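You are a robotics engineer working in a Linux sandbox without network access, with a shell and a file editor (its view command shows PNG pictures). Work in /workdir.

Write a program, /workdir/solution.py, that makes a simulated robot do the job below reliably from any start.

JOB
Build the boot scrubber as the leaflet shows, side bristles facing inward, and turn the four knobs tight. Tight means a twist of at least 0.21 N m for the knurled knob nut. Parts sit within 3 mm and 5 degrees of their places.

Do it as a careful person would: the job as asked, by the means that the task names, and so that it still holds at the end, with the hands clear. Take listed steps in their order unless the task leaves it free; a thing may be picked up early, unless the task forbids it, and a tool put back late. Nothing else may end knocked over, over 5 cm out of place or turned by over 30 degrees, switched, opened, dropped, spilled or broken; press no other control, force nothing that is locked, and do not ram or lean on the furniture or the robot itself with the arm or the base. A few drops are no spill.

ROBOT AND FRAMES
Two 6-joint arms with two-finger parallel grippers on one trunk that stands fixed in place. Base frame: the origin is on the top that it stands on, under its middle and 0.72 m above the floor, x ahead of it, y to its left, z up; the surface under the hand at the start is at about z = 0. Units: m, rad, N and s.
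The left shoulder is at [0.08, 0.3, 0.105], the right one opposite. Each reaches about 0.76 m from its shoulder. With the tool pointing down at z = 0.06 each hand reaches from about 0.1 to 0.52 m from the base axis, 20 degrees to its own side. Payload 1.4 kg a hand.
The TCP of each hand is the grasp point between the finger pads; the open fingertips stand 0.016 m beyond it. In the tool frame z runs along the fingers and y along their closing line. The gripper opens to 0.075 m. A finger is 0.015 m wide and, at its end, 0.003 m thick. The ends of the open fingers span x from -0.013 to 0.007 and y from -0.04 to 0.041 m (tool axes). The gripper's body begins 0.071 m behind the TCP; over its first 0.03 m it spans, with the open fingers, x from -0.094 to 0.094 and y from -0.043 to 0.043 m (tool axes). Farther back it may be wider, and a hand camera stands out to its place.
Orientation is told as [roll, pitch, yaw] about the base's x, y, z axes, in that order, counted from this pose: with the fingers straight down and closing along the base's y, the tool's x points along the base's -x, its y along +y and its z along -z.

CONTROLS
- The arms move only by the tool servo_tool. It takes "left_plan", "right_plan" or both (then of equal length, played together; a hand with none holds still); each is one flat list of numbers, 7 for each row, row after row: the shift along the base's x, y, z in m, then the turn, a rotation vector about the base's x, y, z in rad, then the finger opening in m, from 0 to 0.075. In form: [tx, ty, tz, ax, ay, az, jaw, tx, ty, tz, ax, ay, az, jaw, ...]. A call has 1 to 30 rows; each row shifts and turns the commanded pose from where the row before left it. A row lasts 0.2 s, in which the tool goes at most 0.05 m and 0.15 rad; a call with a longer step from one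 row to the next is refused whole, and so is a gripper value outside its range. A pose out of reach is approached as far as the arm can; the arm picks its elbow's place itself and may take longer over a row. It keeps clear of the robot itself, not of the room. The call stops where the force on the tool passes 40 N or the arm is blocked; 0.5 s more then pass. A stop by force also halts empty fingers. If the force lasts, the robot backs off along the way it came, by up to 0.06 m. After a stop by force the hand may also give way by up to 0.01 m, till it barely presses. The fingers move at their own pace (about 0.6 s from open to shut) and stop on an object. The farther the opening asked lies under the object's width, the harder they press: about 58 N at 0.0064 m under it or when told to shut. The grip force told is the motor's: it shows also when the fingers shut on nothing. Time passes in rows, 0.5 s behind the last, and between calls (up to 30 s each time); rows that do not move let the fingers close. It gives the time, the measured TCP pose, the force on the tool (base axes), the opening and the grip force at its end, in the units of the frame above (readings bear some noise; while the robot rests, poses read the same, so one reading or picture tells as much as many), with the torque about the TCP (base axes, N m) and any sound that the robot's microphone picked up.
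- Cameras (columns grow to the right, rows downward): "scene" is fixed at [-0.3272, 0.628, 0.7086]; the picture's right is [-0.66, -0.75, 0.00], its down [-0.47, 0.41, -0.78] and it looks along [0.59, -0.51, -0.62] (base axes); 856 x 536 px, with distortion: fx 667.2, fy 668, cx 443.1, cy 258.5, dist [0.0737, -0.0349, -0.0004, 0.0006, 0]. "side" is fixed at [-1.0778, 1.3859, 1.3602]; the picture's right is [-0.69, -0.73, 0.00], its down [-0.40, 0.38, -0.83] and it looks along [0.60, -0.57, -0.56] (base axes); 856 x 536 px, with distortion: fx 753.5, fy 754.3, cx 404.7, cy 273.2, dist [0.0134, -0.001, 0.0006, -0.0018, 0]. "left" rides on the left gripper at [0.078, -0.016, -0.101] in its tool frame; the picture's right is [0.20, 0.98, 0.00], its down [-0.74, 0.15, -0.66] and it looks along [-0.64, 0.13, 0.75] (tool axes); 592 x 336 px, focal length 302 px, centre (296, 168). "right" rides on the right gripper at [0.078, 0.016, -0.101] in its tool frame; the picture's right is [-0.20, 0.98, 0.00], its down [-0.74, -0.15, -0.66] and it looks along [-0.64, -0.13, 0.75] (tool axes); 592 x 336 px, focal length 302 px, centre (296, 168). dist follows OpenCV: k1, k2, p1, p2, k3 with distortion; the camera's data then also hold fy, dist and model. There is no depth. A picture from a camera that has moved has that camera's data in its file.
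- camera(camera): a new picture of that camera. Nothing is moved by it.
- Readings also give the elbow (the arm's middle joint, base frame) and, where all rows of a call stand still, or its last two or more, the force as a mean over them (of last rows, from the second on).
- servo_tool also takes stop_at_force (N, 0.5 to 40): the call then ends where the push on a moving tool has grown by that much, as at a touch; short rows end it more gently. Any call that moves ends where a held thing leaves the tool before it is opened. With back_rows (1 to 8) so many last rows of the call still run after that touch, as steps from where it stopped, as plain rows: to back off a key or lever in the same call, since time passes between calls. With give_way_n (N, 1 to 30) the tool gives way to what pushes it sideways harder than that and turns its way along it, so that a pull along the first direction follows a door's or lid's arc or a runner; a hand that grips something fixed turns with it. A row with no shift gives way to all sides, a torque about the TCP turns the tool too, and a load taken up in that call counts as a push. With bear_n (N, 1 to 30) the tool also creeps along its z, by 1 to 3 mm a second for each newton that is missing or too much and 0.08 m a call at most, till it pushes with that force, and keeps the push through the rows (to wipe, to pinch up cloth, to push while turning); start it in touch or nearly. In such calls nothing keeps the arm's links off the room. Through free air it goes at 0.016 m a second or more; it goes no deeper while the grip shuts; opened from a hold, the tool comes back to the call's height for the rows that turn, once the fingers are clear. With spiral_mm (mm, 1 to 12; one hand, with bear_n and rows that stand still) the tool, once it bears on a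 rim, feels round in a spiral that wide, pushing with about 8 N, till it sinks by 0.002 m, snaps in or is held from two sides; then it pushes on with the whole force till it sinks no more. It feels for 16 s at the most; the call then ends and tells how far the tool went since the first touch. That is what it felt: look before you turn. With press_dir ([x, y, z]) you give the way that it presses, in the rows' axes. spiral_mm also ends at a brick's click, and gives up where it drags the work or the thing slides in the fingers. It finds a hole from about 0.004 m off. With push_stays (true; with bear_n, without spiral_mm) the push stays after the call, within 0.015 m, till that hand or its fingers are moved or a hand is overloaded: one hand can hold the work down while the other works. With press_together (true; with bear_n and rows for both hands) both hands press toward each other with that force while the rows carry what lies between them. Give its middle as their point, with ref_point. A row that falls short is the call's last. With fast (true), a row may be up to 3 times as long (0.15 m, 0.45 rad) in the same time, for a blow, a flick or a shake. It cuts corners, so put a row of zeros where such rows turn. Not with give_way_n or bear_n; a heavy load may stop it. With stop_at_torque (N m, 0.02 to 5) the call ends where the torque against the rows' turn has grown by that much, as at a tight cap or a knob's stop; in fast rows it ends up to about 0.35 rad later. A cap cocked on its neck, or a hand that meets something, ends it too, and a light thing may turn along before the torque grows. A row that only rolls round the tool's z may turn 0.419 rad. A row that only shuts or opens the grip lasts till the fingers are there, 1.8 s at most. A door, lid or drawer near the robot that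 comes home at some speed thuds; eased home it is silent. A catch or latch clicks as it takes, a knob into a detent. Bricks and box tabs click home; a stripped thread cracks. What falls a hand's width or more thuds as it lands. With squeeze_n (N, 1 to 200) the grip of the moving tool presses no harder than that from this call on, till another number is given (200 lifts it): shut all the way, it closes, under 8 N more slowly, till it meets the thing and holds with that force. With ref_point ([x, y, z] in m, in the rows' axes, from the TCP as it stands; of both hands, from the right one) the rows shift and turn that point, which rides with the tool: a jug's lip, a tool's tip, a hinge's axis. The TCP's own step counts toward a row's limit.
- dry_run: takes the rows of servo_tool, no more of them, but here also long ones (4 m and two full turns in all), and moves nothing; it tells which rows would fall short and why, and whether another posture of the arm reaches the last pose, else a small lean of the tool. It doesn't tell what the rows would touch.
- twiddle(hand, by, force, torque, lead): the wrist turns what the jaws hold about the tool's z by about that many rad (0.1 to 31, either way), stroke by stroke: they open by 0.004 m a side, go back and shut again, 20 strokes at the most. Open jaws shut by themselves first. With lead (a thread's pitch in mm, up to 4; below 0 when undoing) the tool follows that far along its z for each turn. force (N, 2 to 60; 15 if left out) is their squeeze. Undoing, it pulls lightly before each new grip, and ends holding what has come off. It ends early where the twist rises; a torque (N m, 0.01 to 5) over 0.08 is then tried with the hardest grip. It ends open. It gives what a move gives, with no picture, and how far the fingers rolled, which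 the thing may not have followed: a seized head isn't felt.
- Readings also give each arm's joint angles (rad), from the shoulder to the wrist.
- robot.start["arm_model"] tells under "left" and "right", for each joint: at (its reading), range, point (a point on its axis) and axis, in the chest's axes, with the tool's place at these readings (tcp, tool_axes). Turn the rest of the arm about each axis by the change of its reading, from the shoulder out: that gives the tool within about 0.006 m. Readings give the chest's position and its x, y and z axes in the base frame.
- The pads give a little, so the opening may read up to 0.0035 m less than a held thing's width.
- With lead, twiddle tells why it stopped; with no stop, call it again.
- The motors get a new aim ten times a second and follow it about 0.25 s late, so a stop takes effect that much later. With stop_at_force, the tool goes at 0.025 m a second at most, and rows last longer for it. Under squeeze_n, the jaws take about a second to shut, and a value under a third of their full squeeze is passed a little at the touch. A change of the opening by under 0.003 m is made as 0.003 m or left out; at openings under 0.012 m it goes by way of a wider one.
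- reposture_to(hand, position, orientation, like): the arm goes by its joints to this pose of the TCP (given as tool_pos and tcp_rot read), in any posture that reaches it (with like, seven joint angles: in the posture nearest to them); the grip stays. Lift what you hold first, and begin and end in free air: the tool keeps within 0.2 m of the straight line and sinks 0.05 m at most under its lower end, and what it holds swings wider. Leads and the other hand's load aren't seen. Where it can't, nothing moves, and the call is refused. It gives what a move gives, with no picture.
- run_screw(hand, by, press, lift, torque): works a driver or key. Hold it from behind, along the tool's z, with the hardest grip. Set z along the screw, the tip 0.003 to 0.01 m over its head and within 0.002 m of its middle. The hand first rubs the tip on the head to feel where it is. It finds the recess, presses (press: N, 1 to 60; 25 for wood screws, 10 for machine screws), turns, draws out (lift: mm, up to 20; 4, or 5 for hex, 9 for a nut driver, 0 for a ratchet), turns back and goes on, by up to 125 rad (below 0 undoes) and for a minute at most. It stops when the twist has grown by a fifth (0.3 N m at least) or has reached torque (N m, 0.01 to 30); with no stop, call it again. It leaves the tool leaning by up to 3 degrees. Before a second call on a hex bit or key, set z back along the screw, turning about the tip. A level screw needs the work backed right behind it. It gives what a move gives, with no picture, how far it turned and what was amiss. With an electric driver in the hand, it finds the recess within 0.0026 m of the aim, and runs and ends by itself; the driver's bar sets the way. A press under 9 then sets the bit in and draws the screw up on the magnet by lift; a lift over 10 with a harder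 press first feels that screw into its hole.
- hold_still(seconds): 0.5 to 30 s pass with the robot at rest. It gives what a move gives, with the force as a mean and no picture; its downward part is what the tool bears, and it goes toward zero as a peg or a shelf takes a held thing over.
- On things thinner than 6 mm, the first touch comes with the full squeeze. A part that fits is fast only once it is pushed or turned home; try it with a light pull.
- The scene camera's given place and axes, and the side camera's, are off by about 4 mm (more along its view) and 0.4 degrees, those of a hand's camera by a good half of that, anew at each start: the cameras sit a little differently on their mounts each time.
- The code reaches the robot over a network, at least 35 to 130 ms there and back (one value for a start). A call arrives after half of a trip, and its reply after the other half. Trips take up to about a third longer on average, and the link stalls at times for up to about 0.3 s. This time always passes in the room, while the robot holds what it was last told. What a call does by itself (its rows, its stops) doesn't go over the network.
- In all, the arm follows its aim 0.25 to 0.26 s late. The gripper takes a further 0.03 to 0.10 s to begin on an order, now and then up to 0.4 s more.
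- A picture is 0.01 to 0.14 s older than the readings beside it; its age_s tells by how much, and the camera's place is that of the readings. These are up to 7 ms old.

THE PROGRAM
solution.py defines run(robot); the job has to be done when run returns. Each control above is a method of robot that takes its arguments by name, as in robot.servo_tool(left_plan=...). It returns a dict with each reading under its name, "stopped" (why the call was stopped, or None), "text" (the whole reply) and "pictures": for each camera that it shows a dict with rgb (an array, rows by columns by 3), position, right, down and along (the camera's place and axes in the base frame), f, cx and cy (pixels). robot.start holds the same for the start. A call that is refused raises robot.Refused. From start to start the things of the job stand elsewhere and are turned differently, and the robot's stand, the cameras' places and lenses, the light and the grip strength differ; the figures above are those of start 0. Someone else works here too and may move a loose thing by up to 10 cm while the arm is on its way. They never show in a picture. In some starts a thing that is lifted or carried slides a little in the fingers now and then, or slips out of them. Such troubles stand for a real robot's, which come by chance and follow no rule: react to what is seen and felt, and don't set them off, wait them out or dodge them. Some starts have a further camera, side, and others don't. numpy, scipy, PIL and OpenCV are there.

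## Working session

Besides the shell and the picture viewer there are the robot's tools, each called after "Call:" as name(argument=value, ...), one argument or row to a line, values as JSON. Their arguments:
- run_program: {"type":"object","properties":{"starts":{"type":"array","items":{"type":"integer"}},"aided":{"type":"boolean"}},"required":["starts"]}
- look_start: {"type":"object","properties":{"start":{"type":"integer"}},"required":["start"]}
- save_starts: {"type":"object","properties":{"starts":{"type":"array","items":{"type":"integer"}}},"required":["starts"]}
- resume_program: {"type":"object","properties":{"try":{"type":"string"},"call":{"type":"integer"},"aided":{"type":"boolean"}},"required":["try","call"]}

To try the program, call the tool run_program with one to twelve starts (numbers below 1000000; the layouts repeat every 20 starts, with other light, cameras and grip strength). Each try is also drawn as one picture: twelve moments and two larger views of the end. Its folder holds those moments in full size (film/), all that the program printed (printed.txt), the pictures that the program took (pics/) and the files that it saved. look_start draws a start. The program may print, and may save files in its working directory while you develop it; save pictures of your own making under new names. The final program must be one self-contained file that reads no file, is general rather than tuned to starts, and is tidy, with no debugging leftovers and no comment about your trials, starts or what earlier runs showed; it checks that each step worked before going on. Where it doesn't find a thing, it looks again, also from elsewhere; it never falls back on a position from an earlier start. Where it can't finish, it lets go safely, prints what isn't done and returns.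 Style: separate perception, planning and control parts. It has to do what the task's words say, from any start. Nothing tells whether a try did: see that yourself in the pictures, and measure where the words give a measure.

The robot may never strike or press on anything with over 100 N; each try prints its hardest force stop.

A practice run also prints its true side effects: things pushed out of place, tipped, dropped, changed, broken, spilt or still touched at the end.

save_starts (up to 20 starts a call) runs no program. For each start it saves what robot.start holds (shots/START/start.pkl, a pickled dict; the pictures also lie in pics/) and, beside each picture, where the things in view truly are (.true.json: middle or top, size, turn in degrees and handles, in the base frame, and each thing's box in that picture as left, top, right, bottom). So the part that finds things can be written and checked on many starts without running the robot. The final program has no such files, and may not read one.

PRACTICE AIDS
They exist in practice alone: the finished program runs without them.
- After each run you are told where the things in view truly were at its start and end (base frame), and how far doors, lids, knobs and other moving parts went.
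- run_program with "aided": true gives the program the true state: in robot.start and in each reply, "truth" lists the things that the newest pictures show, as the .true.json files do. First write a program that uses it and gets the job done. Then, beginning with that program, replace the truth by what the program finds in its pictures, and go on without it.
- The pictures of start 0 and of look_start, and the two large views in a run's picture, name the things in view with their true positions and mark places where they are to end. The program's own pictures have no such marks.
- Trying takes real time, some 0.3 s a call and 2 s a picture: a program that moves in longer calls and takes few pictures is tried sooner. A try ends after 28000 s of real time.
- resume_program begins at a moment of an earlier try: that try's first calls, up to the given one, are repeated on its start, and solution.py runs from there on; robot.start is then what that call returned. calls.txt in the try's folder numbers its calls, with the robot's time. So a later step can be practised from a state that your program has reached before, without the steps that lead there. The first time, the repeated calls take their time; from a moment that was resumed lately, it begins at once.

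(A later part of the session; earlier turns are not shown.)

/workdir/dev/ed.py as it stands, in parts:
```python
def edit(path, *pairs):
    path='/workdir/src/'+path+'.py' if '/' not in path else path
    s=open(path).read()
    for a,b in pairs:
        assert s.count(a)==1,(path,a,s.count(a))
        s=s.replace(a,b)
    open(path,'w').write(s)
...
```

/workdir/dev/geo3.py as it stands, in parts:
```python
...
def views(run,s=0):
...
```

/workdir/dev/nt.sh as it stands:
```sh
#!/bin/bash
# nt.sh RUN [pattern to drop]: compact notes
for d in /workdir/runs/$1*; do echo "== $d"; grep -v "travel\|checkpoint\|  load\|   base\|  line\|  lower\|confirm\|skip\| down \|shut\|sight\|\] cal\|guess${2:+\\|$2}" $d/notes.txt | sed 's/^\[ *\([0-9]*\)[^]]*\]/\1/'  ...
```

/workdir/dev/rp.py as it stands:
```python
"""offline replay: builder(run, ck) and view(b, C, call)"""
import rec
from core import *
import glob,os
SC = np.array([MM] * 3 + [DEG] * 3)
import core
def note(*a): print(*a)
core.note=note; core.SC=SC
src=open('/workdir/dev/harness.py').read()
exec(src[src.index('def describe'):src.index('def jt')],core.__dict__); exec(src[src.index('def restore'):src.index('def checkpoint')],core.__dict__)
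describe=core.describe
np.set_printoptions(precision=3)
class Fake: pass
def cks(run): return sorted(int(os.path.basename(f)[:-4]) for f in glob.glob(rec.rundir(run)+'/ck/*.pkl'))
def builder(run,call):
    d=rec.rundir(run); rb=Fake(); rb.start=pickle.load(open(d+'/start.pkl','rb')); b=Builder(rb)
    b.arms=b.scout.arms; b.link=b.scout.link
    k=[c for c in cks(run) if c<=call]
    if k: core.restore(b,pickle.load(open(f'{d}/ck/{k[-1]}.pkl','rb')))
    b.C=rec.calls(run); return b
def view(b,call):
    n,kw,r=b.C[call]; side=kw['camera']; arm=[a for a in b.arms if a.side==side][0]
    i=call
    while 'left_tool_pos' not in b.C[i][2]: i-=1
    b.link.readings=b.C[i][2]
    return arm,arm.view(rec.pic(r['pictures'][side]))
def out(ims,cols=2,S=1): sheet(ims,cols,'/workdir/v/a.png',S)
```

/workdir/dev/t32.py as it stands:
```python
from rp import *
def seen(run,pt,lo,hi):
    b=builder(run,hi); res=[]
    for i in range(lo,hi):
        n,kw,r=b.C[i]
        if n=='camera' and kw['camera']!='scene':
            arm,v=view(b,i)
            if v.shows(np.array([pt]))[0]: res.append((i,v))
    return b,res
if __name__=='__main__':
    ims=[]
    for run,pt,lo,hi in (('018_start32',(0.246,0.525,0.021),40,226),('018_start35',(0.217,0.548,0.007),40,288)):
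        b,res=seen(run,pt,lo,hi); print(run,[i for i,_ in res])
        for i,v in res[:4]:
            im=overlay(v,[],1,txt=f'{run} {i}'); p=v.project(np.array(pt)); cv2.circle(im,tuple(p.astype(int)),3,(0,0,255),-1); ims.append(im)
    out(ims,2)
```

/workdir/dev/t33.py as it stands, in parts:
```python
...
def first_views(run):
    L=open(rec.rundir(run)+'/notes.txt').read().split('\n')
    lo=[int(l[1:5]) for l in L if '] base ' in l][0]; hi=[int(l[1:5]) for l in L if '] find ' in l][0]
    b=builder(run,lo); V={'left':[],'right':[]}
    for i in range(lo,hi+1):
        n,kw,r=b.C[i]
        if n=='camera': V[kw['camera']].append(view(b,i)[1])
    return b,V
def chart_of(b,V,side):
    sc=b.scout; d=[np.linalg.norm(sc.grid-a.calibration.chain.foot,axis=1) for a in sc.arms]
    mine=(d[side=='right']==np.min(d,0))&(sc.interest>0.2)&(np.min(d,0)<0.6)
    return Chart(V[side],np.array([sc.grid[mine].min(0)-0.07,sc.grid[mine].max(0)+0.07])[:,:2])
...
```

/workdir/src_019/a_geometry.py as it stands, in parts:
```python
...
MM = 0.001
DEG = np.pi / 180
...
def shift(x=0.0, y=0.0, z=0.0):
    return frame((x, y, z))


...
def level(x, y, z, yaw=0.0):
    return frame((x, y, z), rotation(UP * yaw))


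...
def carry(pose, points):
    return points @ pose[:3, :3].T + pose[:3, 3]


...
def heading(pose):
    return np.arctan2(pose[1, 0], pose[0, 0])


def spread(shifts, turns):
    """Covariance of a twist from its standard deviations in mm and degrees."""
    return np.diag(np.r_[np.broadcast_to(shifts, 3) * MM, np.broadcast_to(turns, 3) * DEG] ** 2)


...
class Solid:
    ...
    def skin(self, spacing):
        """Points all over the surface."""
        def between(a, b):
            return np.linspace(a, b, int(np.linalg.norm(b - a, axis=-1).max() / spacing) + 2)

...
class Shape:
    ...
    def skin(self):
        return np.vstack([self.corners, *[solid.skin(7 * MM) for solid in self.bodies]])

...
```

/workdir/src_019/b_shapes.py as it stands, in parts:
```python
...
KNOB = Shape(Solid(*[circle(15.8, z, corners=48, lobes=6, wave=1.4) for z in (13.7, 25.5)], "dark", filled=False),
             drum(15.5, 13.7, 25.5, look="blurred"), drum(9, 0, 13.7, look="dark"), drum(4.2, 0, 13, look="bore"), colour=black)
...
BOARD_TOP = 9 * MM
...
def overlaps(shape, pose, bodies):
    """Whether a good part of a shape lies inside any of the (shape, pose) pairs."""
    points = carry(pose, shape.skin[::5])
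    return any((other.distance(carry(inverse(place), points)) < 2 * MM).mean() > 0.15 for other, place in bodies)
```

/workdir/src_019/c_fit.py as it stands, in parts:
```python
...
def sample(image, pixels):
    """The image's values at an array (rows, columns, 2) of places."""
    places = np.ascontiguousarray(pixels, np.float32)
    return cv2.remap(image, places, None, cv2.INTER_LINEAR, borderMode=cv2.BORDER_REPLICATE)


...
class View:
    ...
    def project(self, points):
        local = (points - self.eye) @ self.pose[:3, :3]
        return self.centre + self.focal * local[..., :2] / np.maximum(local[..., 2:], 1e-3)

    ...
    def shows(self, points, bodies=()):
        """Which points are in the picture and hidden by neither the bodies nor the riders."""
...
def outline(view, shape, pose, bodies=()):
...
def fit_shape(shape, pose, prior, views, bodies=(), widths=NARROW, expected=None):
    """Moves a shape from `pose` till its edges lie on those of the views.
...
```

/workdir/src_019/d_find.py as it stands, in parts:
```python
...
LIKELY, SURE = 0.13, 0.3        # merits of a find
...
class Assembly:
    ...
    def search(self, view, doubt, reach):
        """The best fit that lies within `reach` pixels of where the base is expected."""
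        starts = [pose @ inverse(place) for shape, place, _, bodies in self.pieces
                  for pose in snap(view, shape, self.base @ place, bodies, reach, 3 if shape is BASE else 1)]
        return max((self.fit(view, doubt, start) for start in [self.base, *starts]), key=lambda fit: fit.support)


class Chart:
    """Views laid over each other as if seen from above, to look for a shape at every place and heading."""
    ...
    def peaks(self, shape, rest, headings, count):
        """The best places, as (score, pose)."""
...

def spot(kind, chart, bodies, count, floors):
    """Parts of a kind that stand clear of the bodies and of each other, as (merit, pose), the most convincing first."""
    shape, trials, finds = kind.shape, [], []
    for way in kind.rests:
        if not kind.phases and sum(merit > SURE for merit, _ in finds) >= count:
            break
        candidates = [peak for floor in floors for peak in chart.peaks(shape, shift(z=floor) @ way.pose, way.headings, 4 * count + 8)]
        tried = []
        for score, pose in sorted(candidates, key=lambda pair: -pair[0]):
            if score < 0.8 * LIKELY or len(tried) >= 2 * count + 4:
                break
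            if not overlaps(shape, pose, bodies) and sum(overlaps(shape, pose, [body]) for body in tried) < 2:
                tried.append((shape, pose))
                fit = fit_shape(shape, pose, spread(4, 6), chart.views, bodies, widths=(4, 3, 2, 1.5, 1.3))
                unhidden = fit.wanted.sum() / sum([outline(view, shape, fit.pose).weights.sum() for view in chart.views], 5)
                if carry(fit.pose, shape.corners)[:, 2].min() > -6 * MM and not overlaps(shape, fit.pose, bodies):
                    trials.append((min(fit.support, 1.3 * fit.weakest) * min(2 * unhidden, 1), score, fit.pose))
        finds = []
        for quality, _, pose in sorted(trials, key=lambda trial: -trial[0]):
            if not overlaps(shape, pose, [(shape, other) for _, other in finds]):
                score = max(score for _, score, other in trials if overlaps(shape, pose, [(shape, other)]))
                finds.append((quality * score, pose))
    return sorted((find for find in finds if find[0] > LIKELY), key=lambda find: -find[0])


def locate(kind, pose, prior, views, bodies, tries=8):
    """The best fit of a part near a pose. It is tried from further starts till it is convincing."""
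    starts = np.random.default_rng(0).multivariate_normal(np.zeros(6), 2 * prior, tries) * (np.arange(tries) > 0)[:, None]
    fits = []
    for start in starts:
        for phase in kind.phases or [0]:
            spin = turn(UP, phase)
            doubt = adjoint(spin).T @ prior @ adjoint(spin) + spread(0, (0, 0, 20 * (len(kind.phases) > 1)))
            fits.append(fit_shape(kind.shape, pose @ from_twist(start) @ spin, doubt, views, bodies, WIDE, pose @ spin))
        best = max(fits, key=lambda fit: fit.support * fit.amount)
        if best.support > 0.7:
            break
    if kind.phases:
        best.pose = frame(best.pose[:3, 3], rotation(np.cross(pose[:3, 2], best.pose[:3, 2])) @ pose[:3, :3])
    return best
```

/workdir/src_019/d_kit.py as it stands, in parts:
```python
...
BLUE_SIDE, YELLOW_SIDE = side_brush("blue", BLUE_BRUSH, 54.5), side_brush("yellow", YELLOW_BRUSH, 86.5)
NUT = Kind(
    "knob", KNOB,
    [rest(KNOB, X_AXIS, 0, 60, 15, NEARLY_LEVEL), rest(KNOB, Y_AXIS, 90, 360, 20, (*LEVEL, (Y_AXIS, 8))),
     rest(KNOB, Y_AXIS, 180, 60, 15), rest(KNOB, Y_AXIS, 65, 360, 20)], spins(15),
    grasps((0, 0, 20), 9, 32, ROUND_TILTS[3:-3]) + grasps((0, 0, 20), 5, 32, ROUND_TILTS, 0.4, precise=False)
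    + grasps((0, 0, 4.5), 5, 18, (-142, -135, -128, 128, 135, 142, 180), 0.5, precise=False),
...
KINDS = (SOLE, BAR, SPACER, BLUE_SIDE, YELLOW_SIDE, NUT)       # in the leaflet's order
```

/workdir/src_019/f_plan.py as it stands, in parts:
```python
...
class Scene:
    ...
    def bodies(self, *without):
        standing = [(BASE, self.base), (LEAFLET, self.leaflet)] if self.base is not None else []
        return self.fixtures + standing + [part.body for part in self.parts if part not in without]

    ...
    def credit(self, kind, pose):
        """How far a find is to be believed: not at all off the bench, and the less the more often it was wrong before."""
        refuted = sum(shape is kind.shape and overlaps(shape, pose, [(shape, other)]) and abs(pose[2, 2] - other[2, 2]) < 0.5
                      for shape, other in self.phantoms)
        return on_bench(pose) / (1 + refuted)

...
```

```bash
cd /workdir/dev; cat ed.py; cat build.sh; cat core.py | head -20; cat > e1.py <<'EOF'
from ed import *
between('d_find','def spot(','def locate(','''def colouring(shape, pose, views):
    """The share of a shape's skin that shows its colour in the views."""
    points, likeness = carry(pose, shape.skin[::3]), []
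    for view in views:
        pixels = view.project(points[view.shows(points, [(shape, pose)])])
        if len(pixels):
            likeness.extend(shape.colour(cv2.cvtColor(sample(view.image, pixels[None]), cv2.COLOR_RGB2HSV))[0])
    return np.mean(likeness or 0)


@dataclass
class Find:
    pose: np.ndarray
    score: float        # of its place in the chart
    quality: float      # how well its edges fit the views
    colouring: float

    @property
    def merit(self):
        return self.quality * self.score


def appraise(shape, pose, score, views, bodies):
    """The find that a fit from a pose leads to."""
    fit = fit_shape(shape, pose, spread(4, 6), views, bodies, widths=(4, 3, 2, 1.5, 1.3))
    if carry(fit.pose, shape.corners)[:, 2].min() < -6 * MM or overlaps(shape, fit.pose, bodies):
        return Find(fit.pose, 0, 0, 0)
    unhidden = fit.wanted.sum() / sum([outline(view, shape, fit.pose).weights.sum() for view in views], 5)
    quality = min(fit.support, 1.3 * fit.weakest) * min(2 * unhidden, 1)
    return Find(fit.pose, score, quality, colouring(shape, fit.pose, views) if shape.vivid else 1)


def distinct(shape, trials):
    """Of the finds at each place the one that fits best, the most convincing first."""
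    finds = []
    for trial in sorted(trials, key=lambda trial: -trial.quality * trial.colouring ** 2):
        rivals = [find for find in finds if overlaps(shape, trial.pose, [(shape, find.pose)])]
        for rival in rivals:
            rival.score = max(rival.score, trial.score)
        if trial.quality and not rivals:
            finds.append(replace(trial))
    return sorted(finds, key=lambda find: -find.merit)


def spot(kind, chart, bodies, count, floors, least):
    """Parts of a kind that stand clear of the bodies and of each other, and have more than the `least` merit."""
    shape, trials, finds = kind.shape, [], []
    for way in kind.rests:
        if not kind.phases and sum(find.merit > SURE for find in finds) >= count:
            break
        candidates = [peak for floor in floors for peak in chart.peaks(shape, shift(z=floor) @ way.pose, way.headings, 4 * count + 8)]
        tried = []
        for score, pose in sorted(candidates, key=lambda pair: -pair[0]):
            if score < 0.8 * least or len(tried) >= 2 * count + 4:
                break
            if not overlaps(shape, pose, bodies) and sum(overlaps(shape, pose, [body]) for body in tried) < 2:
                tried.append((shape, pose))
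                trials.append(appraise(shape, pose, score, chart.views, bodies))
        finds = distinct(shape, trials)
    doubtful = [find for find in finds[:count + 1] if find.quality < 0.6]
    if kind.phases and len(doubtful) > len(finds) - count > -count or kind.phases and len(doubtful) > 1:
        for find in doubtful:       # the chart tells little about how a small part lies
            x, y, z = carry(find.pose, shape.middle)
            trials += [appraise(shape, level(x, y, floor, yaw) @ way.pose, find.score, chart.views, bodies)
                       for floor in floors if -5 * MM < z - floor < 30 * MM for way in kind.rests for yaw in way.headings]
    return [find for find in distinct(shape, trials) if find.merit > least]


''')
EOF
head -30 ../src/a_geometry.py
```

```text
def edit(path, *pairs):
    path='/workdir/src/'+path+'.py' if '/' not in path else path
    s=open(path).read()
    for a,b in pairs:
        assert s.count(a)==1,(path,a,s.count(a))
        s=s.replace(a,b)
    open(path,'w').write(s)
def between(path, first, last, new):
    """replace from the start of `first` up to (not including) `last`"""
    path='/workdir/src/'+path+'.py' if '/' not in path else path
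    s=open(path).read(); assert s.count(first)==1,(first,s.count(first)); i=s.index(first); j=s.index(last,i+1) if last else len(s)
    open(path,'w').write(s[:i]+new+s[j:])
#!/bin/bash
# build.sh : development build with harness ; build.sh final : release build
cd /workdir
if [ "$1" = final ]; then cat src/[a-z]_*.py | grep -v '#DBG$' | sed 's/#REL //' > solution.py; else cat src/[a-z]_*.py dev/harness.py "${@/#/dev/}" > solution.py; fi
python -m py_compile solution.py && wc -l solution.py
import glob,sys
sys.path.insert(0,'/workdir/dev')
for f in sorted(glob.glob('/workdir/src/[a-y]_*.py')): exec(compile(open(f).read(),f,'exec'))
from vw import sheet,bgr,load
import pickle,time
np.set_printoptions(linewidth=200,suppress=True,precision=3)
def camT(P): return frame(P['position'],Rotation.from_matrix(np.array([P['right'],P['down'],P['along']]).T).as_matrix())
def toolT(r,h): return frame(r[h+'_tool_pos'],Rotation.from_euler('xyz',r[h+'_tcp_rot']).as_matrix()@TOOL_DOWN)
def overlay(view,items,S=2,bodies=(),gamma=1,crop=None,txt=None):
    im=np.clip(255*(view.image[:,:,::-1]/255)**gamma,0,255).astype(np.uint8); im=cv2.resize(im,None,fx=S,fy=S,interpolation=cv2.INTER_CUBIC)
    for k,(shape,pose) in enumerate(items):
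        ln=outline(view,shape,pose,list(bodies)+[b for j,b in enumerate(items) if j!=k])
        if not len(ln.points): continue
        off,cl=find_edges(view,ln,1)
        for p,o,c in zip(ln.pixels,off,cl): cv2.circle(im,tuple(np.round(((p+.5)*S-.5)*16).astype(int)),14,(0,255,0) if (abs(o)<1 and c>.3) else (255,0,255),-1,cv2.LINE_AA,4)
    if crop is not None: im=im[int(crop[1]*S):int(crop[3]*S),int(crop[0]*S):int(crop[2]*S)].copy()
    if txt is not None: cv2.putText(im,str(txt),(3,im.shape[0]-6),0,0.6,(0,255,255),2)
    return im
def wire(im,view,shape,pose,S=1,col=(0,255,255)):
    for so in shape.solids:
"""Builds the boot scrubber with two arms.

The file has five parts: geometry and the shapes of things, perception, the
arms' kinematics, planning, and control, which ends in the job itself.
Poses are 4 x 4 matrices in metres; a twist is (shift, rotation vector).
"""
import itertools
from collections import Counter
from dataclasses import dataclass
from functools import cached_property

import cv2
import numpy as np
from scipy import fft
from scipy.ndimage import gaussian_filter1d
from scipy.spatial.transform import Rotation

# =============================================================================
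# Geometry
# =============================================================================

MM = 0.001
DEG = np.pi / 180
TURN = 2 * np.pi
X_AXIS, Y_AXIS, UP = np.eye(3)


def unit(v):
    return v / np.maximum(np.linalg.norm(v, axis=-1, keepdims=True), 1e-12)
```

```bash
cd /workdir/dev; python - <<'EOF'
s=open('e1.py').read()
i=s.index("    doubtful = [find"); j=s.index("    return [find for find in distinct")
s=s[:i]+'''    if kind.phases and sum(find.quality > 0.6 and find.merit > LIKELY for find in finds) < count:
        for find in [find for find in finds if find.quality < 0.6][:2]:     # the chart tells little of how a small part lies
            x, y, z = carry(find.pose, shape.middle)
            trials += [appraise(shape, level(x, y, floor, yaw) @ way.pose, find.score, chart.views, bodies)
                       for floor in floors if -5 * MM < z - floor < 30 * MM for way in kind.rests for yaw in way.headings]
'''+s[j:]
s+='''
edit('a_geometry',("import dataclass\\n","import dataclass, replace\\n"))
edit('i_scout',("""    def search(self, floors):
        \\"\\"\\"Looks for the missing parts wherever there is interest, lying at any of some heights.\\"\\"\\"""","""    def search(self, floors, least):
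        \\"\\"\\"Looks for the missing parts wherever there is interest, lying at any of some heights, with the `least` merit.\\"\\"\\""""),
("""spot(kind, chart, solid, count, floors)
                    solid += [(kind.shape, pose) for merit, pose in spotted[:count] if merit > SURE]
                    finds += [(merit * scene.credit(kind, pose), kind, pose) for merit, pose in spotted]""",
"""spot(kind, chart, solid, count, floors, least)
                    solid += [(kind.shape, find.pose) for find in spotted[:count] if find.merit > SURE]
                    finds += [(find.merit * scene.credit(kind, find.pose), kind, find.pose) for find in spotted]"""),
("and merit > LIKELY and not","and merit > least and not"),
("[:2 + 2 * (attempt > 0)])","[:2 + 2 * (attempt > 0)], LIKELY if attempt < 2 else 0.6 * LIKELY)"))
'''
open('e1.py','w').write(s)
EOF
python e1.py; cat > t38.py <<'EOF'
from t33 import *
from multiprocessing import Pool
np.set_printoptions(precision=0)
def work(run):
    t=time.time()
    b,V=first_views(run); F=[]
    for side in V:
        ch=chart_of(b,V,side); solid=b.scene.bodies()
        for kind in KINDS:
            fits=spot(kind,ch,solid,len(kind.seats),(0,BOARD_TOP),LIKELY); solid+=[(kind.shape,f.pose) for f in fits[:len(kind.seats)] if f.merit>SURE]
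            F+=[(f.merit,kind,f.pose,f) for f in fits]
    o=[f'{run} {time.time()-t:.0f}s']
    for kind in KINDS:
        fs=sorted([f for f in F if f[1] is kind],key=lambda f:-f[0]); n=len(kind.seats)
        o.append('   '+' '.join(map(str,[kind.name[:6],*[f"{f[0]:.2f}"+(f"/c{f[3].colouring:.2f}" if kind.shape.vivid else '')+(f"{carry(f[2],kind.shape.middle)/MM}h{heading(f[2])/DEG:.0f}t{np.degrees(np.arccos(f[2][2,2])):.0f}" if kind in (BLUE_SIDE,YELLOW_SIDE) or f[0]<.3 else '') for f in fs[:n]],'|',*[f"{f[0]:.2f}{carry(f[2],kind.shape.middle)/MM}" for f in fs[n:n+2]]])))
    return '\n'.join(o)
if __name__=='__main__':
    with Pool(2) as p:
        for o in p.imap(work,sys.argv[1:]): print(o,flush=True)
EOF
time python t38.py 019_start46 019_start51 019_start53 019_start48
```

```text
019_start46 45s
   red so 0.48/c0.81 0.46/c0.79 0.46/c0.77 |
   scrape 0.46 0.35 |
   sleeve 0.59 0.48 0.48 0.33 | 0.19[  94. -378.   20.] 0.17[465. 431.  21.]
   blue s 0.50/c0.72[ 276. -122.   26.]h-180t0 0.39/c0.68[ 277. -202.   26.]h1t1 |
   yellow 0.56/c0.82[ 277. -282.   26.]h-180t0 0.36/c0.88[ 245. -429.   23.]h174t10 |
   knob 0.45 0.35 0.26[ 413. -256.   22.]h-9t2 0.23[ 442. -199.   21.]h56t4 |
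019_start51 42s
   red so 0.55/c0.74 0.45/c0.76 0.43/c0.80 |
   scrape 0.43 0.41 |
   sleeve 0.51 0.48 0.35 0.31 | 0.17[476. 506.  13.] 0.16[440. 469.  18.]
   blue s 0.42/c0.70[ 278. -125.   26.]h-180t0 0.39/c0.69[ 278. -205.   25.]h0t0 |
   yellow 0.59/c0.83[ 257. -400.   27.]h20t1 0.59/c0.81[ 278. -285.   25.]h-180t0 |
   knob 0.42 0.38 0.33 0.24[ 444. -203.   22.]h-1t1 |
019_start53 33s
   red so 0.58/c0.79 0.48/c0.78 0.48/c0.79 |
   scrape 0.41 0.40 |
   sleeve 0.37 0.37 0.34 0.33 | 0.18[174. 435.  16.] 0.16[144. 447.  10.]
   blue s 0.40/c0.70[ 278. -121.   26.]h-180t0 0.36/c0.71[ 279. -202.   25.]h1t2 |
   yellow 0.57/c0.89[ 280. -281.   26.]h-180t0 0.52/c0.84[ 256. -396.   27.]h-29t1 |
   knob 0.40 0.38 0.31 0.25[ 445. -198.   22.]h0t2 |
019_start48 50s
   red so 0.61/c0.81 0.51/c0.79 0.45/c0.82 |
   scrape 0.43 0.37 | 0.15[363. 194.  19.]
   sleeve 0.53 0.49 0.40 0.26[513. 511.  13.]h-24t88 | 0.20[476. 445.  12.] 0.16[  89. -382.   20.]
   blue s 0.48/c0.74[ 272. -127.   26.]h180t1 0.36/c0.72[ 271. -208.   25.]h-0t1 |
   yellow 0.48/c0.85[ 252. -438.   25.]h-120t4 0.41/c0.83[ 271. -288.   24.]h180t1 |
   knob 0.40 0.26[ 481. -322.   21.]h45t4 0.25[ 420. -428.   19.]h-174t88 0.24[ 438. -207.   20.]h-1t1 |
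real	1m36.599s
user	2m49.836s
sys	0m0.557s
```

```bash
cd /workdir/dev; cat t37.py; W=170 bash nt.sh 019_start46 | tail -32
```

```text
from rp import *
import re
np.set_printoptions(precision=2)
def searches(run):
    L=open(rec.rundir(run)+'/notes.txt').read().split('\n')
    return sorted({int(l[1:5]) for l in L if '] find ' in l or '] skip ' in l})
def replay(run,n,kinds,centre=None,R=0.12,floors=(0,BOARD_TOP),drop=None):
    b=builder(run,n-1); i=n; V={'left':[],'right':[]}; k=max(c for c in cks(run) if c<n) if any(c<n for c in cks(run)) else 0
    while b.C[i][0]=='camera' and i>k and sum(map(len,V.values()))<16:
        V[b.C[i][1]['camera']].append(view(b,i)[1]); i-=1
        while b.C[i][0]!='camera' and i>k and b.C[i][1].get('step') is None and n-i<60: i-=1
    if drop: b.scene.parts=[p for p in b.scene.parts if p.fitted or p.kind not in kinds]
    for side in V:
        if not V[side]: continue
        ch=Chart(V[side],np.array(centre)+[[-R,-R],[R,R]])
        for kind in kinds:
            for m,P in spot(kind,ch,b.scene.bodies(),2,floors):
                print(' ',run,n,side,len(V[side]),kind.name,round(m,2),(carry(P,kind.shape.middle)/MM).round(),round(np.degrees(np.arccos(P[2,2]))))
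if __name__=='__main__':
    replay('018_start21',814,[NUT],(0.46,-0.45),drop=1)
    for n in (863,946,997,1084): replay('018_start21',n,[NUT],(0.12,0),drop=1)
    replay('018_start21',1118,[NUT],(0.47,0.02),drop=1)
    replay('018_start24',632,[YELLOW_SIDE],(0.35,0.0),R=0.2,floors=(0,BOARD_TOP,0.026),drop=1)
    for n in (333,392): replay('018_start20',n,[SPACER],(0.5,0.35),drop=1)
1027 peck knob [0. 0.] seen [1.9] at [-0.4 -0.6] tool z 151.2
1038 peck knob [-0.3 1.9] seen [-0.6] at [0.1 4.6] tool z 154.3
1047 peck knob [ 0.2 -1.7] seen [-1.5] at [ 3.1 -3.6] tool z 155.5
1057 peck knob [ 0. -0.3] seen [-0.5] at [0.5 1.4] tool z 154.2
1064 peck knob [ 1.2 -1.4] seen [-0.8] at [2.2 0.8] tool z 153.9
1076 peck knob [-0.8 -1.7] seen [-0.2] at [-1.1 0.2] tool z 153.9
1087 peck knob [ 0.2 -1.6] seen [-0.8] at [1.5 0.6] tool z 154.2
1094 peck knob [ 0.6 -3.9] seen [-0.3] at [ 0.2 -0.6] tool z 154.2
1106 peck knob [-0.1 0.8] seen [2.3] at [-0.3 0.3] tool z 151.5
1108 pull -2.9448162529484843 [-1. -4.3 -5.3] 31.0
1111 rise right 8.000000000000007
1113 stroke left [234.7 160.2 125.2] 4 -278 240
1115 knob 0.96 48 counted 125.2 miss [ 0. -0.3 -0. ]
1119 turn 0 None 240 twist 0.08 off [-0.4 -0.7 -0.4] [ 2.3 -2. 2.7] 
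1126 turn 1 None 240 twist 0.08 off [-0.2 -0.2 -1.3] [-3.1 -0.6 -0.2] 
1133 turn 2 None 240 twist 0.07 off [-1.1 -1.1 -1.6] [ 3.6 -3.6 4.8] 
1140 turn 3 None 240 twist 0.1 off [-0.6 -0.5 -1.2] [-1.6 0.8 0.6] 
1144 knob 0.89 49 counted 121.9 miss [-0. -0.4 -0. ]
1148 turn 4 None 240 twist 0.09 off [-0.2 -0.3 -1. ] [ 3.4 -4.3 2.5] 
1155 turn 5 None 240 twist 0.04 off [-0.3 -1.1 -0.7] [ 2.6 -0.6 2.1] 
1163 turn 6 None 240 twist 0.02 off [-0.5 -0.6 -0.9] [ 1.4 -2.2 0.8] 
1169 turn 7 None 77 twist 0.08 off [ 0.9 -0.9 -0.5] [-1.5 0.4 -0.3] 
1171 rise left 8.000000000000007
1173 PICK right knob [ 433.2 -102.6 21.9] yaw 28 tilt 0 grasp 3 cost 4.4 0.7
1181 TO False [120. 0. 0.] 3.8
1182 TEXT ['heard: thud', 'stopped in row 16 (right hand): the held thing left the tool; the commanded pose is now the measured one']
1182 SETBACK the right arm was stopped: stopped in row 16 (right hand): the held thing left the tool; the commanded pose is now the measured one
1266 find 0.18 knob [ -96.1 -174.2 64.3] yaw -0 tilt 5
1267 PICK right knob [ -96.1 -174.2 64.3] yaw -0 tilt 0 grasp 4 cost 3.7 0.0
1270 SETBACK not where it was seen: knob
1357 FAILURE no further knob was found
1358 END
```

```bash
cd /workdir/dev; cat > t51.py <<'EOF'
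from t32 import *
import time
pt=np.array((0.376-0.004,-0.361+0.002,0.025))
b=builder('019_start46',1357); b.scene.parts=[p for p in b.scene.parts if p.fitted]
for lo,hi in ((1185,1232),(1232,1266),(1270,1310),(1310,1357)):
  for side in ('left','right'):
    V=[view(b,i)[1] for i in range(lo,hi) if b.C[i][0]=='camera' and b.C[i][1]['camera']==side]
    if len(V)<3: continue
    t=time.time()
    ch=Chart(V,np.array([[-.1,-.55],[.65,.05]]) if side=='right' else np.array([[-.1,-.05],[.65,.65]]))
    F=spot(NUT,ch,b.scene.bodies(),1,(0,BOARD_TOP,0.026,0.05)[:2+2*(lo>1200)],0.6*LIKELY)
    print(lo,side,len(V),'%.0fs'%(time.time()-t),[(round(f.merit,2),round(f.quality,2),(carry(f.pose,KNOB.middle)/MM).round(),round(b.scene.credit(NUT,f.pose),2)) for f in F],flush=True)
EOF
python t51.py; grep -n "def credit" -A14 ../src/f_plan.py
```

```text
1185 left 11 19s [(np.float64(0.09), np.float64(0.44), array([ 84., 208.,  22.]), np.float64(1.0))]
1185 right 11 19s [(np.float64(0.15), np.float64(0.79), array([ 374., -359.,   27.]), np.float64(1.0))]
1232 left 7 13s [(np.float64(0.11), np.float64(0.41), array([ 59., 359.,  67.]), np.float64(1.0)), (np.float64(0.1), np.float64(0.4), array([-96., 307.,  68.]), np.float64(1.0))]
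1232 right 9 12s [(np.float64(0.15), np.float64(0.49), array([ -99., -173.,   67.]), np.float64(1.0)), (np.float64(0.13), np.float64(0.46), array([431.,  20.,  64.]), np.float64(1.0)), (np.float64(0.08), np.float64(0.4), array([ 376., -358.,   36.]), np.float64(1.0))]
1270 left 5 11s [(np.float64(0.13), np.float64(0.45), array([177., 182.,  64.]), np.float64(1.0)), (np.float64(0.11), np.float64(0.49), array([117., 304.,  63.]), np.float64(1.0)), (np.float64(0.08), np.float64(0.34), array([160., 181.,  39.]), np.float64(1.0))]
1270 right 12 22s [(np.float64(0.17), np.float64(0.9), array([ 374., -359.,   27.]), np.float64(1.0)), (np.float64(0.11), np.float64(0.33), array([ 590., -162.,   70.]), np.float64(1.0))]
1310 left 15 24s [(np.float64(0.1), np.float64(0.4), array([-97., 309.,  67.]), np.float64(1.0))]
1310 right 7 16s [(np.float64(0.18), np.float64(0.73), array([ 374., -358.,   26.]), np.float64(1.0)), (np.float64(0.1), np.float64(0.48), array([ 626., -302.,   63.]), np.float64(1.0)), (np.float64(0.08), np.float64(0.29), array([ 632., -150.,   42.]), np.float64(1.0))]
92:    def credit(self, kind, pose):
93-        """How far a find is to be believed: not at all off the bench, and the less the more often it was wrong before."""
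94-        refuted = sum(shape is kind.shape and overlaps(shape, pose, [(shape, other)]) and abs(pose[2, 2] - other[2, 2]) < 0.5
95-                      for shape, other in self.phantoms)
96-        return on_bench(pose) / (1 + refuted)
97-
98-    def open_seats(self, kind):
99-        taken = [part.middle for part in self.fitted(kind)]
100-        seats = [self.base @ seat for seat in kind.seats]
101-        return [seat for seat in seats if all(np.linalg.norm(carry(seat, kind.shape.middle) - at) > 0.02 for at in taken)]
102-
103-    def missing(self):
104-        counts = {kind: len(kind.seats) - sum(part.kind is kind for part in self.parts) for kind in KINDS}
105-        return {kind: count for kind, count in counts.items() if count > 0}
106-
```

```bash
cd /workdir/dev; awk -F']' '{n=substr($1,2)+0} n>=985 && n<=1110' ../runs/019_start46/notes.txt | cut -c1-190 | grep -v "   base" | head -90
```

```text
[ 989 1874.9  374] turn 10 None 120 twist 0.02 off [ 0.3 -0.2 -1.2] [1.7 2.4 0.9] 
[ 994 1886.3  374] turn 11 None 119 twist 0.07 off [ 0.6 -0.1 -0.6] [1.3 2.1 1.2] 
[ 997 1891.6  374] knob 0.76 41 counted 120.2 miss [ 0.1 -0.8  0.2]
[1000 1898.7  374] turn 12 None 120 twist 0.01 off [ 0.4 -0.1 -0.8] [ 1.1  2.3 -0.5] 
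[1005 1910.3  374] turn 13 None 119 twist 0.05 off [ 0.7 -0.5 -0.3] [-2.5 -2.4  0. ] 
[1010 1920.7  374] turn 14 None 82 twist 0.07 off [ 0.3  0.1 -0.6] [-0.7  0.2 -0.1] 
[1012 1923.2  374] checkpoint 1012
[1012 1923.2  375] PICK right knob [ 441.9 -199.3   21.5] yaw -1 tilt 0 grasp 8 cost 2.5 0.7
[1012 1923.2  375] travel right [ 437.1 -200.5  103.7] 16
[1014 1925.8  375] confirm knob 0.95 0.89 25 [1.2 0.7 1.7] [ 0.1 -0.1  0. ]
[1016 1927.2  375] confirm knob 0.9 0.88 50 [-1.   0.1  0.4] [-0.  -0.4 -0. ]
[1017 1929.0  375] down [-0.8 -0.8 -0.3  0.1  0.1  0.2]
[1018 1930.2  375] shut 31.0 32.0
[1020 1931.9  375]   load knob 2.0 0.96 43 [-1.2  0.4 -0.5  0.2 -0.8 -0.2]
[1020 1931.9  375] TO True [234.7 160.2 128.4] 1.8
[1020 1931.9  375] travel right [236.5 155.4 180.9] 19
[1022 1936.4  375]   load knob 1.0 0.84 38 [ 0.2 -0.8 -0.1 -0.  -0.1  0. ]
[1025 1938.8  375]   load knob 0.3 0.78 35 [ 0.2  0.1  0.2 -0.   0.   0. ]
[1025 1938.8  375]   line [[-0.1, 0.1, -0.9]] [-0.1  0.1  0.2]
[1027 1940.7  375]   load knob 1.0 0.83 37 [-0.2  0.2 -0.2 -0.  -0.4  0. ]
[1027 1940.7  376] peck knob [0. 0.] seen [1.9] at [-0.4 -0.6] tool z 151.2
[1029 1942.2  376]   load knob 0.3 0.77 34 [-0.  0. -0. -0. -0.  0.]
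[1029 1942.2  376]   line [[0.4, -1.5, -0.8]] [ 0.5 -0.1  0. ]
[1032 1944.1  376]   load knob 0.3 0.78 34 [-0.   0.1 -0.  -0.  -0.   0. ]
[1032 1944.1  376]   line [[0.5, 0.4, 2.6]] [ 0.5 -0.2  0. ]
[1034 1945.2  376]   load knob 0.3 0.73 32 [-0.1  0.  -0.1 -0.  -0.   0. ]
[1034 1945.2  376]   line [[-0.6, -0.2, 1.0]] [ 0.   0.1 -0.1]
[1038 1948.8  376]   load knob 1.0 0.84 37 [ 0.2  0.1  0.1  0.  -0.3 -0. ]
[1038 1948.8  376] peck knob [-0.3  1.9] seen [-0.6] at [0.1 4.6] tool z 154.3
[1040 1950.3  376]   load knob 0.3 0.68 30 [-0.  -0.1 -0.   0.  -0.  -0. ]
[1040 1950.3  376]   line [[-2.0, 3.5, -1.2]] [ 0.1  0.2 -0. ]
[1043 1952.2  376]   load knob 0.3 0.59 26 [ 0.2 -0.1  0.2  0.   0.  -0. ]
[1043 1952.2  376]   line [[-1.7, 1.0, -2.9]] [-0.4 -0.1  0.3]
[1045 1953.3  378]   load knob 0.3 0.68 30 [ 0.3  0.3 -1.3 -0.4 -5.7  0.4]
[1045 1953.3  378]   line [[-0.1, 0.3, -0.0]] [ 5.1  2.  -0.3]
[1047 1956.8  378]   load knob 1.0 0.85 38 [-1.3 -0.1  2.9  0.2  5.7 -0.2]
[1047 1956.8  378] peck knob [ 0.2 -1.7] seen [-1.5] at [ 3.1 -3.6] tool z 155.5
[1049 1958.3  378]   load knob 0.3 0.74 33 [-0.1 -0.2 -0.2  0.   0.  -0. ]
[1049 1958.3  378]   line [[1.8, -2.2, 3.8]] [-4.9 -1.9 -0.2]
[1052 1960.5  379]   load knob 0.3 0.74 33 [ 0.4 -0.1  0.2  0.   0.  -0. ]
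[1052 1960.5  379]   line [[-2.2, -0.5, -0.3]] [-0.  -0.   0.2]
[1055 1962.5  379]   load knob 0.3 0.71 32 [-0.1 -0.2 -0.2  0.  -0.  -0. ]
[1055 1962.5  379]   line [[0.4, -0.5, 1.3]] [ 0.3 -0.2  0. ]
[1057 1964.3  379]   load knob 1.0 0.76 34 [ 0.1  0.4 -0.7  0.  -0.4 -0. ]
[1057 1964.3  379] peck knob [ 0.  -0.3] seen [-0.5] at [0.5 1.4] tool z 154.2
[1059 1965.8  379]   load knob 0.3 0.57 26 [ 0.1 -0.1 -0.1  0.  -0.  -0. ]
[1059 1965.8  379]   line [[-0.7, 0.5, 2.5]] [ 0.3  0.3 -0.1]
[1062 1967.7  379]   load knob 0.3 0.7 32 [ 0.1 -0.1 -0.   0.  -0.  -0. ]
[1062 1967.7  379]   line [[0.3, 0.4, 2.1]] [ 0.4 -0.3  0.3]
[1064 1969.6  379]   load knob 1.0 0.78 35 [ 0.2 -0.3 -0.3  0.  -0.2 -0. ]
[1064 1969.6  379] peck knob [ 1.2 -1.4] seen [-0.8] at [2.2 0.8] tool z 153.9
[1066 1971.1  379]   load knob 0.3 0.61 27 [ 0.3  0.2  0.3 -0.   0.   0. ]
[1066 1971.1  379]   line [[3.3, 0.1, -0.2]] [-0.2  0.2 -0.1]
[1069 1973.0  379]   load knob 0.3 0.69 31 [-0.1 -0.  -0.   0.   0.  -0. ]
[1069 1973.0  379]   line [[-0.9, -1.1, -3.1]] [-0.5 -0.  -0.1]
[1072 1974.9  379]   load knob 0.3 0.74 34 [ 0.1  0.   0.1  0.   0.  -0. ]
[1072 1974.9  380]   line [[0.2, 1.0, 0.3]] [ 0.2 -0.1 -0.1]
[1076 1978.5  380]   load knob 1.0 0.75 34 [-0.4  0.2  0.   0.  -0.  -0. ]
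[1076 1978.5  380] peck knob [-0.8 -1.7] seen [-0.2] at [-1.1  0.2] tool z 153.9
[1078 1980.0  380]   load knob 0.3 0.72 32 [ 0.  -0.1 -0.   0.  -0.  -0. ]
[1078 1980.0  380]   line [[-2.6, -0.4, 5.5]] [ 0.5 -0.1  0.2]
[1081 1981.9  380]   load knob 0.3 0.75 34 [-0.2 -0.  -0.   0.   0.  -0. ]
[1081 1981.9  380]   line [[-1.1, -0.1, 1.7]] [-0.1  0.2  0.3]
[1084 1983.9  380]   load knob 0.3 0.62 28 [ 0.4 -0.1  0.1  0.   0.  -0. ]
[1084 1983.9  380]   line [[0.9, 0.4, -0.8]] [-0.2 -0.3 -0.2]
[1087 1986.7  380]   load knob 1.0 0.82 37 [-0.1  0.1 -0.2  0.  -0.2 -0. ]
[1087 1986.7  380] peck knob [ 0.2 -1.6] seen [-0.8] at [1.5 0.6] tool z 154.2
[1089 1988.1  380]   load knob 0.3 0.77 35 [ 0.1 -0.   0.   0.  -0.  -0. ]
[1089 1988.1  380]   line [[-0.1, 2.3, 3.0]] [ 0.8  0.1 -0.1]
[1092 1990.0  380]   load knob 0.3 0.75 34 [-0.1  0.1 -0.  -0.   0.   0. ]
[1092 1990.0  380]   line [[-0.2, 0.5, 1.1]] [0.2 0.1 0.1]
[1094 1991.9  381]   load knob 1.0 0.74 33 [ 0.1  0.   0.3  0.   0.  -0. ]
[1094 1991.9  381] peck knob [ 0.6 -3.9] seen [-0.3] at [ 0.2 -0.6] tool z 154.2
[1096 1993.5  381]   load knob 0.3 0.59 27 [ 0.2 -0.2  0.   0.   0.  -0. ]
[1096 1993.5  381]   line [[0.1, -5.7, 1.3]] [-0.2  0.1 -0. ]
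[1099 1995.4  381]   load knob 0.3 0.73 33 [-0.1  0.   0.1  0.   0.  -0. ]
[1099 1995.4  381]   line [[3.1, 0.1, -0.8]] [-0.1 -0.2 -0.2]
[1102 1997.3  381]   load knob 0.3 0.69 31 [-0.3  0.1 -0.  -0.   0.   0. ]
[1102 1997.3  381]   line [[-1.3, 0.4, -3.0]] [-0.3  0.2  0.1]
[1106 2000.9  381]   load knob 1.0 0.8 36 [-0.1 -0.1  0.2 -0.   0.   0. ]
[1106 2000.9  381] peck knob [-0.1  0.8] seen [2.3] at [-0.3  0.3] tool z 151.5
[1108 2006.2  381] pull -2.9448162529484843 [-1.  -4.3 -5.3] 31.0
```

```bash
cd /workdir/runs; for r in 019_* 018_*; do echo -n "$r: "; grep -E "peck knob|\] pull|PICK .* knob" $r/notes.txt | sed -E 's/.*peck knob \[.*\] seen \[ *([-0-9. ]*)\] at \[(.*)\] tool z (.*)/\1/; s/.*pull ([-0-9]*\.[0-9]).*/(p\1)/; s/.*PICK (.).*/ |\1/' | tr '\n' ' '; echo; done
```

```text
019_start41:  |r -1. 2.6 (p-2.7)  |r -0.6 3. (p-2.8)  |r 2. (p-1.3)  |r  |l  |l 3.3 (p-3.2) 
019_start44:  |r 3.1 (p-2.6)  |r 3.2 (p-2.8)  |r 2.2 (p-1.6)  |r  |l 2.5 (p-2.5) 
019_start46:  |r 2.7 (p-2.4)  |r 0.2 0.4 3.2 (p-2.0)  |r 1.9 -0.6 -1.5 -0.5 -0.8 -0.2 -0.8 -0.3 2.3 (p-2.9)  |r  |r 
019_start47:  |r 0.4 3.8 (p-3.1)  |r 4.3 (p-4.2)  |r -0.2 -0.2 0.8 2.7 (p-2.6)  |r  |l -0. 3.3 (p-2.8) 
019_start48:  |r 0.6 3.6 (p-2.8)  |r 0.7 4.2 (p-2.8)  |r 0.3 -0.3 -0.5 -0.3 -0.5 -0.2 -0.3 -0.2 -0.5 -0.6 -0.2  |l 0.2 2.8 (p-2.3)  |r  |l  |l 3.1 (p-3.0) 
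019_start49:  |r 2.7 (p-2.5)  |r 3.1 (p-2.8)  |r 2.1 (p-1.9)  |r  |l -0.2 2.9 (p-2.9) 
019_start51:  |r 2.7 (p-2.4)  |r 3.3 (p-2.9)  |r 0.2 3.7 (p-2.8)  |l  |r  |l 0.7 4.2 (p-3.0) 
019_start52:  |r 2.6 (p-2.0)  |r 3.3 (p-2.9)  |r 2.2 (p-1.3)  |l 2.4 (p-1.9) 
019_start53:  |r 3.2 (p-3.0)  |r 3.7 (p-3.3)  |r -0.5 2.4 (p-2.5)  |r  |l 2.8 (p-2.0) 
019_start54:  |r 3.7 (p-3.2)  |r 0.7 4. (p-2.7)  |r 0. 0.4 0.3 3.2 (p-2.5)  |r  |l 2.7 (p-2.2) 
019_start55:  |r 0.3 3.4 (p-2.8)  |r 0.6 4.1 (p-3.1)  |r 3.1 (p-2.3)  |r  |l -0.8 -0.6 -0.7 2.7 (p-3.3) 
019_start57: 
018_start20:  |r 3.3 (p-2.8)  |r 3.7 (p-3.6)  |r 2.3 (p-1.4)  |r  |l 3.2 (p-2.7) 
018_start21:  |r 3.3 (p-2.8)  |r 3.5 (p-3.2)  |r -0.4 -0.3 -0.4 0.3 -0.2 2.7 (p-2.4)  |r  |r  |r  |r  |l  |l  |l  |l  |r 
018_start22:  |r 3.2 (p-2.7)  |r 3.9 (p-3.2)  |r 0.1 3.1 (p-2.7)  |r  |r  |l 2.9 (p-2.8) 
018_start23:  |r 3.3 (p-3.0)  |r 3.8 (p-3.7)  |r 3.2 (p-2.4)  |r  |l 3. (p-2.5) 
018_start24: 
018_start25:  |r 2.6 (p-2.7)  |r 0.5 4.1 (p-2.9)  |r 3.6 (p-3.4)  |l -0.9 -0.7 -0.7 2.2 (p-3.0) 
018_start26: 
018_start28:  |r  |r 3.3 (p-2.7)  |r  |r  |r  |l  |l 3.1 (p-2.7)  |r  |r 3.4 (p-2.9) 
018_start30:  |r 0.1 3. (p-2.5)  |r 3.4 (p-3.2)  |r 2.6 (p-2.5)  |r  |l 3.1 (p-2.6) 
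018_start32: 
018_start35: 
018_start36:  |r 2.5 (p-2.2)  |r -0.8 2.6 (p-2.9)  |r 1.9 (p-1.8)  |r  |l 1.1 2.9 2.8 -0.6 -0.6 2.5 (p-2.8) 
```

```bash
cd /workdir; cat src/h_arm.py
```

```text
# =============================================================================
# Control of one arm
# =============================================================================

class Setback(Exception):
    """A step didn't work, but may when it is tried anew."""


class Failure(Exception):
    """The job can't be finished."""


class Link:
    """The robot with its newest readings."""

    def __init__(self, robot):
        self.robot, self.readings = robot, robot.start

    def call(self, name, **arguments):
        try:
            self.readings = getattr(self.robot, name)(**arguments)
        except self.robot.Refused as refusal:
            raise Setback(f"a move was refused: {refusal}") from None
        return self.readings

    def picture(self, camera):
        return self.robot.camera(camera=camera)["pictures"][camera]


class Arm:
    """Moves one tool through true poses and takes its camera's pictures."""

    ROWS_A_CALL = 30
    TURN_A_ROW = 0.13

    def __init__(self, link, side):
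        self.link, self.side = link, side
        start = link.robot.start
        self.calibration = Calibration(Chain(start["arm_model"][side], np.array(start["chest position"])))
        view = self.view(start["pictures"][side])
        self.reach = Reach(self.calibration, inverse(self.pose) @ view.pose, view)
        self.jaw = OPEN
        self.load, self.held = None, None       # the part in the fingers, and its pose in the tool's frame
        self.origin = None                      # the tool's pose when it took that part
        self.aim = self.read_pose       # where the tool would come to rest, as read, with nothing in its way

    def reading(self, name):
        return np.array(self.link.readings[f"{self.side}_{name}"])

    @property
    def joints(self):
        return self.reading("joint angles")[JOINTS]

    @property
    def read_pose(self):
        return frame(self.reading("tool_pos"), Rotation.from_euler("xyz", self.reading("tcp_rot")).as_matrix() @ TOOL_DOWN)

    @property
    def pose(self):
        return self.calibration.correction(self.joints) @ self.read_pose

    @property
    def opening(self):
        return float(self.reading("opening"))

    def twist(self, point):
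        """The torque on the tool about the upright through a point."""
        return (self.reading("wrist_torque") + np.cross(self.pose[:3, 3] - point, self.reading("wrist_force")))[2]

    def play(self, rows, **options):
        """Sends rows of (shift, turn, jaw), and tells why they were stopped, if they were."""
        for first in range(0, len(rows), self.ROWS_A_CALL):
            plan = [float(value) for row in rows[first:first + self.ROWS_A_CALL] for value in row]
            reply = self.link.call("servo_tool", **{f"{self.side}_plan": plan}, **options)
            if reply["stopped"] or "out of reach" in reply["text"]:
                return reply["stopped"] or "out of reach"
        return None

    def rows(self, poses, step, pace):
        """Rows that go through true poses, easing in and out. `pace` is a share of the full speed, or one for each pose."""
        path = [self.aim] + [self.calibration.reading(pose) for pose in poses]
        lengths = np.max([np.divide(gap(a, b), (step, self.TURN_A_ROW)) for a, b in zip(path, path[1:])], 1) / pace + 1e-6
        marks = np.r_[0, np.cumsum(lengths)]
        for count in itertools.count(1):
            strides = np.minimum(np.minimum(np.arange(count) + 1, count - np.arange(count)) * 0.4, 1)
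            if strides.sum() >= marks[-1]:
                break
        places = np.interp(np.cumsum(strides) / strides.sum() * marks[-1], marks, np.arange(len(marks)))
        stops = path[:1] + [blend(path[int(p)], path[min(int(p) + 1, len(poses))], p % 1) for p in places]
        return [[*(b[:3, 3] - a[:3, 3]), *rotation_vector(b[:3, :3] @ a[:3, :3].T), self.jaw] for a, b in zip(stops, stops[1:])]

    def move(self, *poses, step=0.04, pace=1.0, touching=False, **options):
        """Goes through true poses, and tells why it didn't get there, if so. With `touching`, something may hold it off."""
        stop = self.play(self.rows(poses, step, pace), **options)
        distance, angle = gap(self.pose, poses[-1])
        held_back = not touching and (distance > 25 * MM or angle > 10 * DEG)
        self.aim = blend(self.calibration.reading(poses[-1]), self.read_pose, 1 if stop else 0 if touching or held_back else 0.7)
        return stop or ("something held it back" if held_back else None)

    def go(self, *poses, **options):
        """A move that nothing should stop."""
        stop = self.move(*poses, **options)
        if stop:
            raise Setback(f"the {self.side} arm was stopped: {stop}")

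    def swing(self, tool, axis, angle, rise=0.0, **options):
        """Turns the tool from a pose about the upright through a point. Gives the last pose, and what `move` does."""
        poses = [shift(z=rise * share) @ turn_about(axis, UP * angle * share) @ tool
                 for share in np.linspace(0, 1, int(abs(angle) / 0.15) + 2)[1:]]
        return poses[-1], self.move(*poses, **options)

    def points(self):
        """Points all over the hand and its load, in the tool's frame."""
        points = self.reach.hand(max(self.jaw, self.opening))
        return np.vstack([points, carry(self.held, self.load.kind.shape.skin)]) if self.load else points

    def rise(self, terrain):
        """Goes straight up, if the hand or its load isn't clear of everything."""
        goal = self.reach.above(self.pose, self.points(), terrain)
        if gap(goal, self.pose)[0] > 1 * MM:
            note('rise', self.side, (goal - self.pose)[2, 3] / MM)  #DBG
            self.move(shift(z=2 * MM) @ goal, step=0.015, touching=True)

    def travel(self, goal, terrain, margin=0.02):
        self.rise(terrain)
        path = self.reach.route(self.joints, goal, self.points(), terrain, margin)
        note('travel', self.side, goal[:3, 3] / MM, path and len(path))  #DBG
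        if path is None:
            raise Setback(f"the {self.side} arm has no free way")
        self.go(*path, pace=np.clip(terrain.room(np.array(path), self.points()) / 0.02, 0.4, 1))

    def settle(self, goal, **options):
        """Goes to a pose in free air, and makes good what the joints' friction leaves."""
        for _ in range(2):
            self.go(goal, **options)
            distance, angle = gap(self.pose, goal)
            if distance < 1 * MM and angle < 0.6 * DEG or distance > 6 * MM:
                break

    def grip(self, jaw, **options):
        self.jaw = float(np.clip(jaw, 0, OPEN))
        return self.play([[0] * 6 + [self.jaw]], **options)

    def is_empty(self):
        """Shuts the fingers, and tells whether there is nothing between them."""
        self.grip(0)
        return self.opening < 1.5 * MM

    def view(self, picture):
        tool = self.pose
        return View(picture, self.calibration.camera(self.joints, camera_pose(picture)),
                    [*fingers(tool, self.opening), (PALM, tool)])

    def look(self):
        return self.view(self.link.picture(self.side))
```

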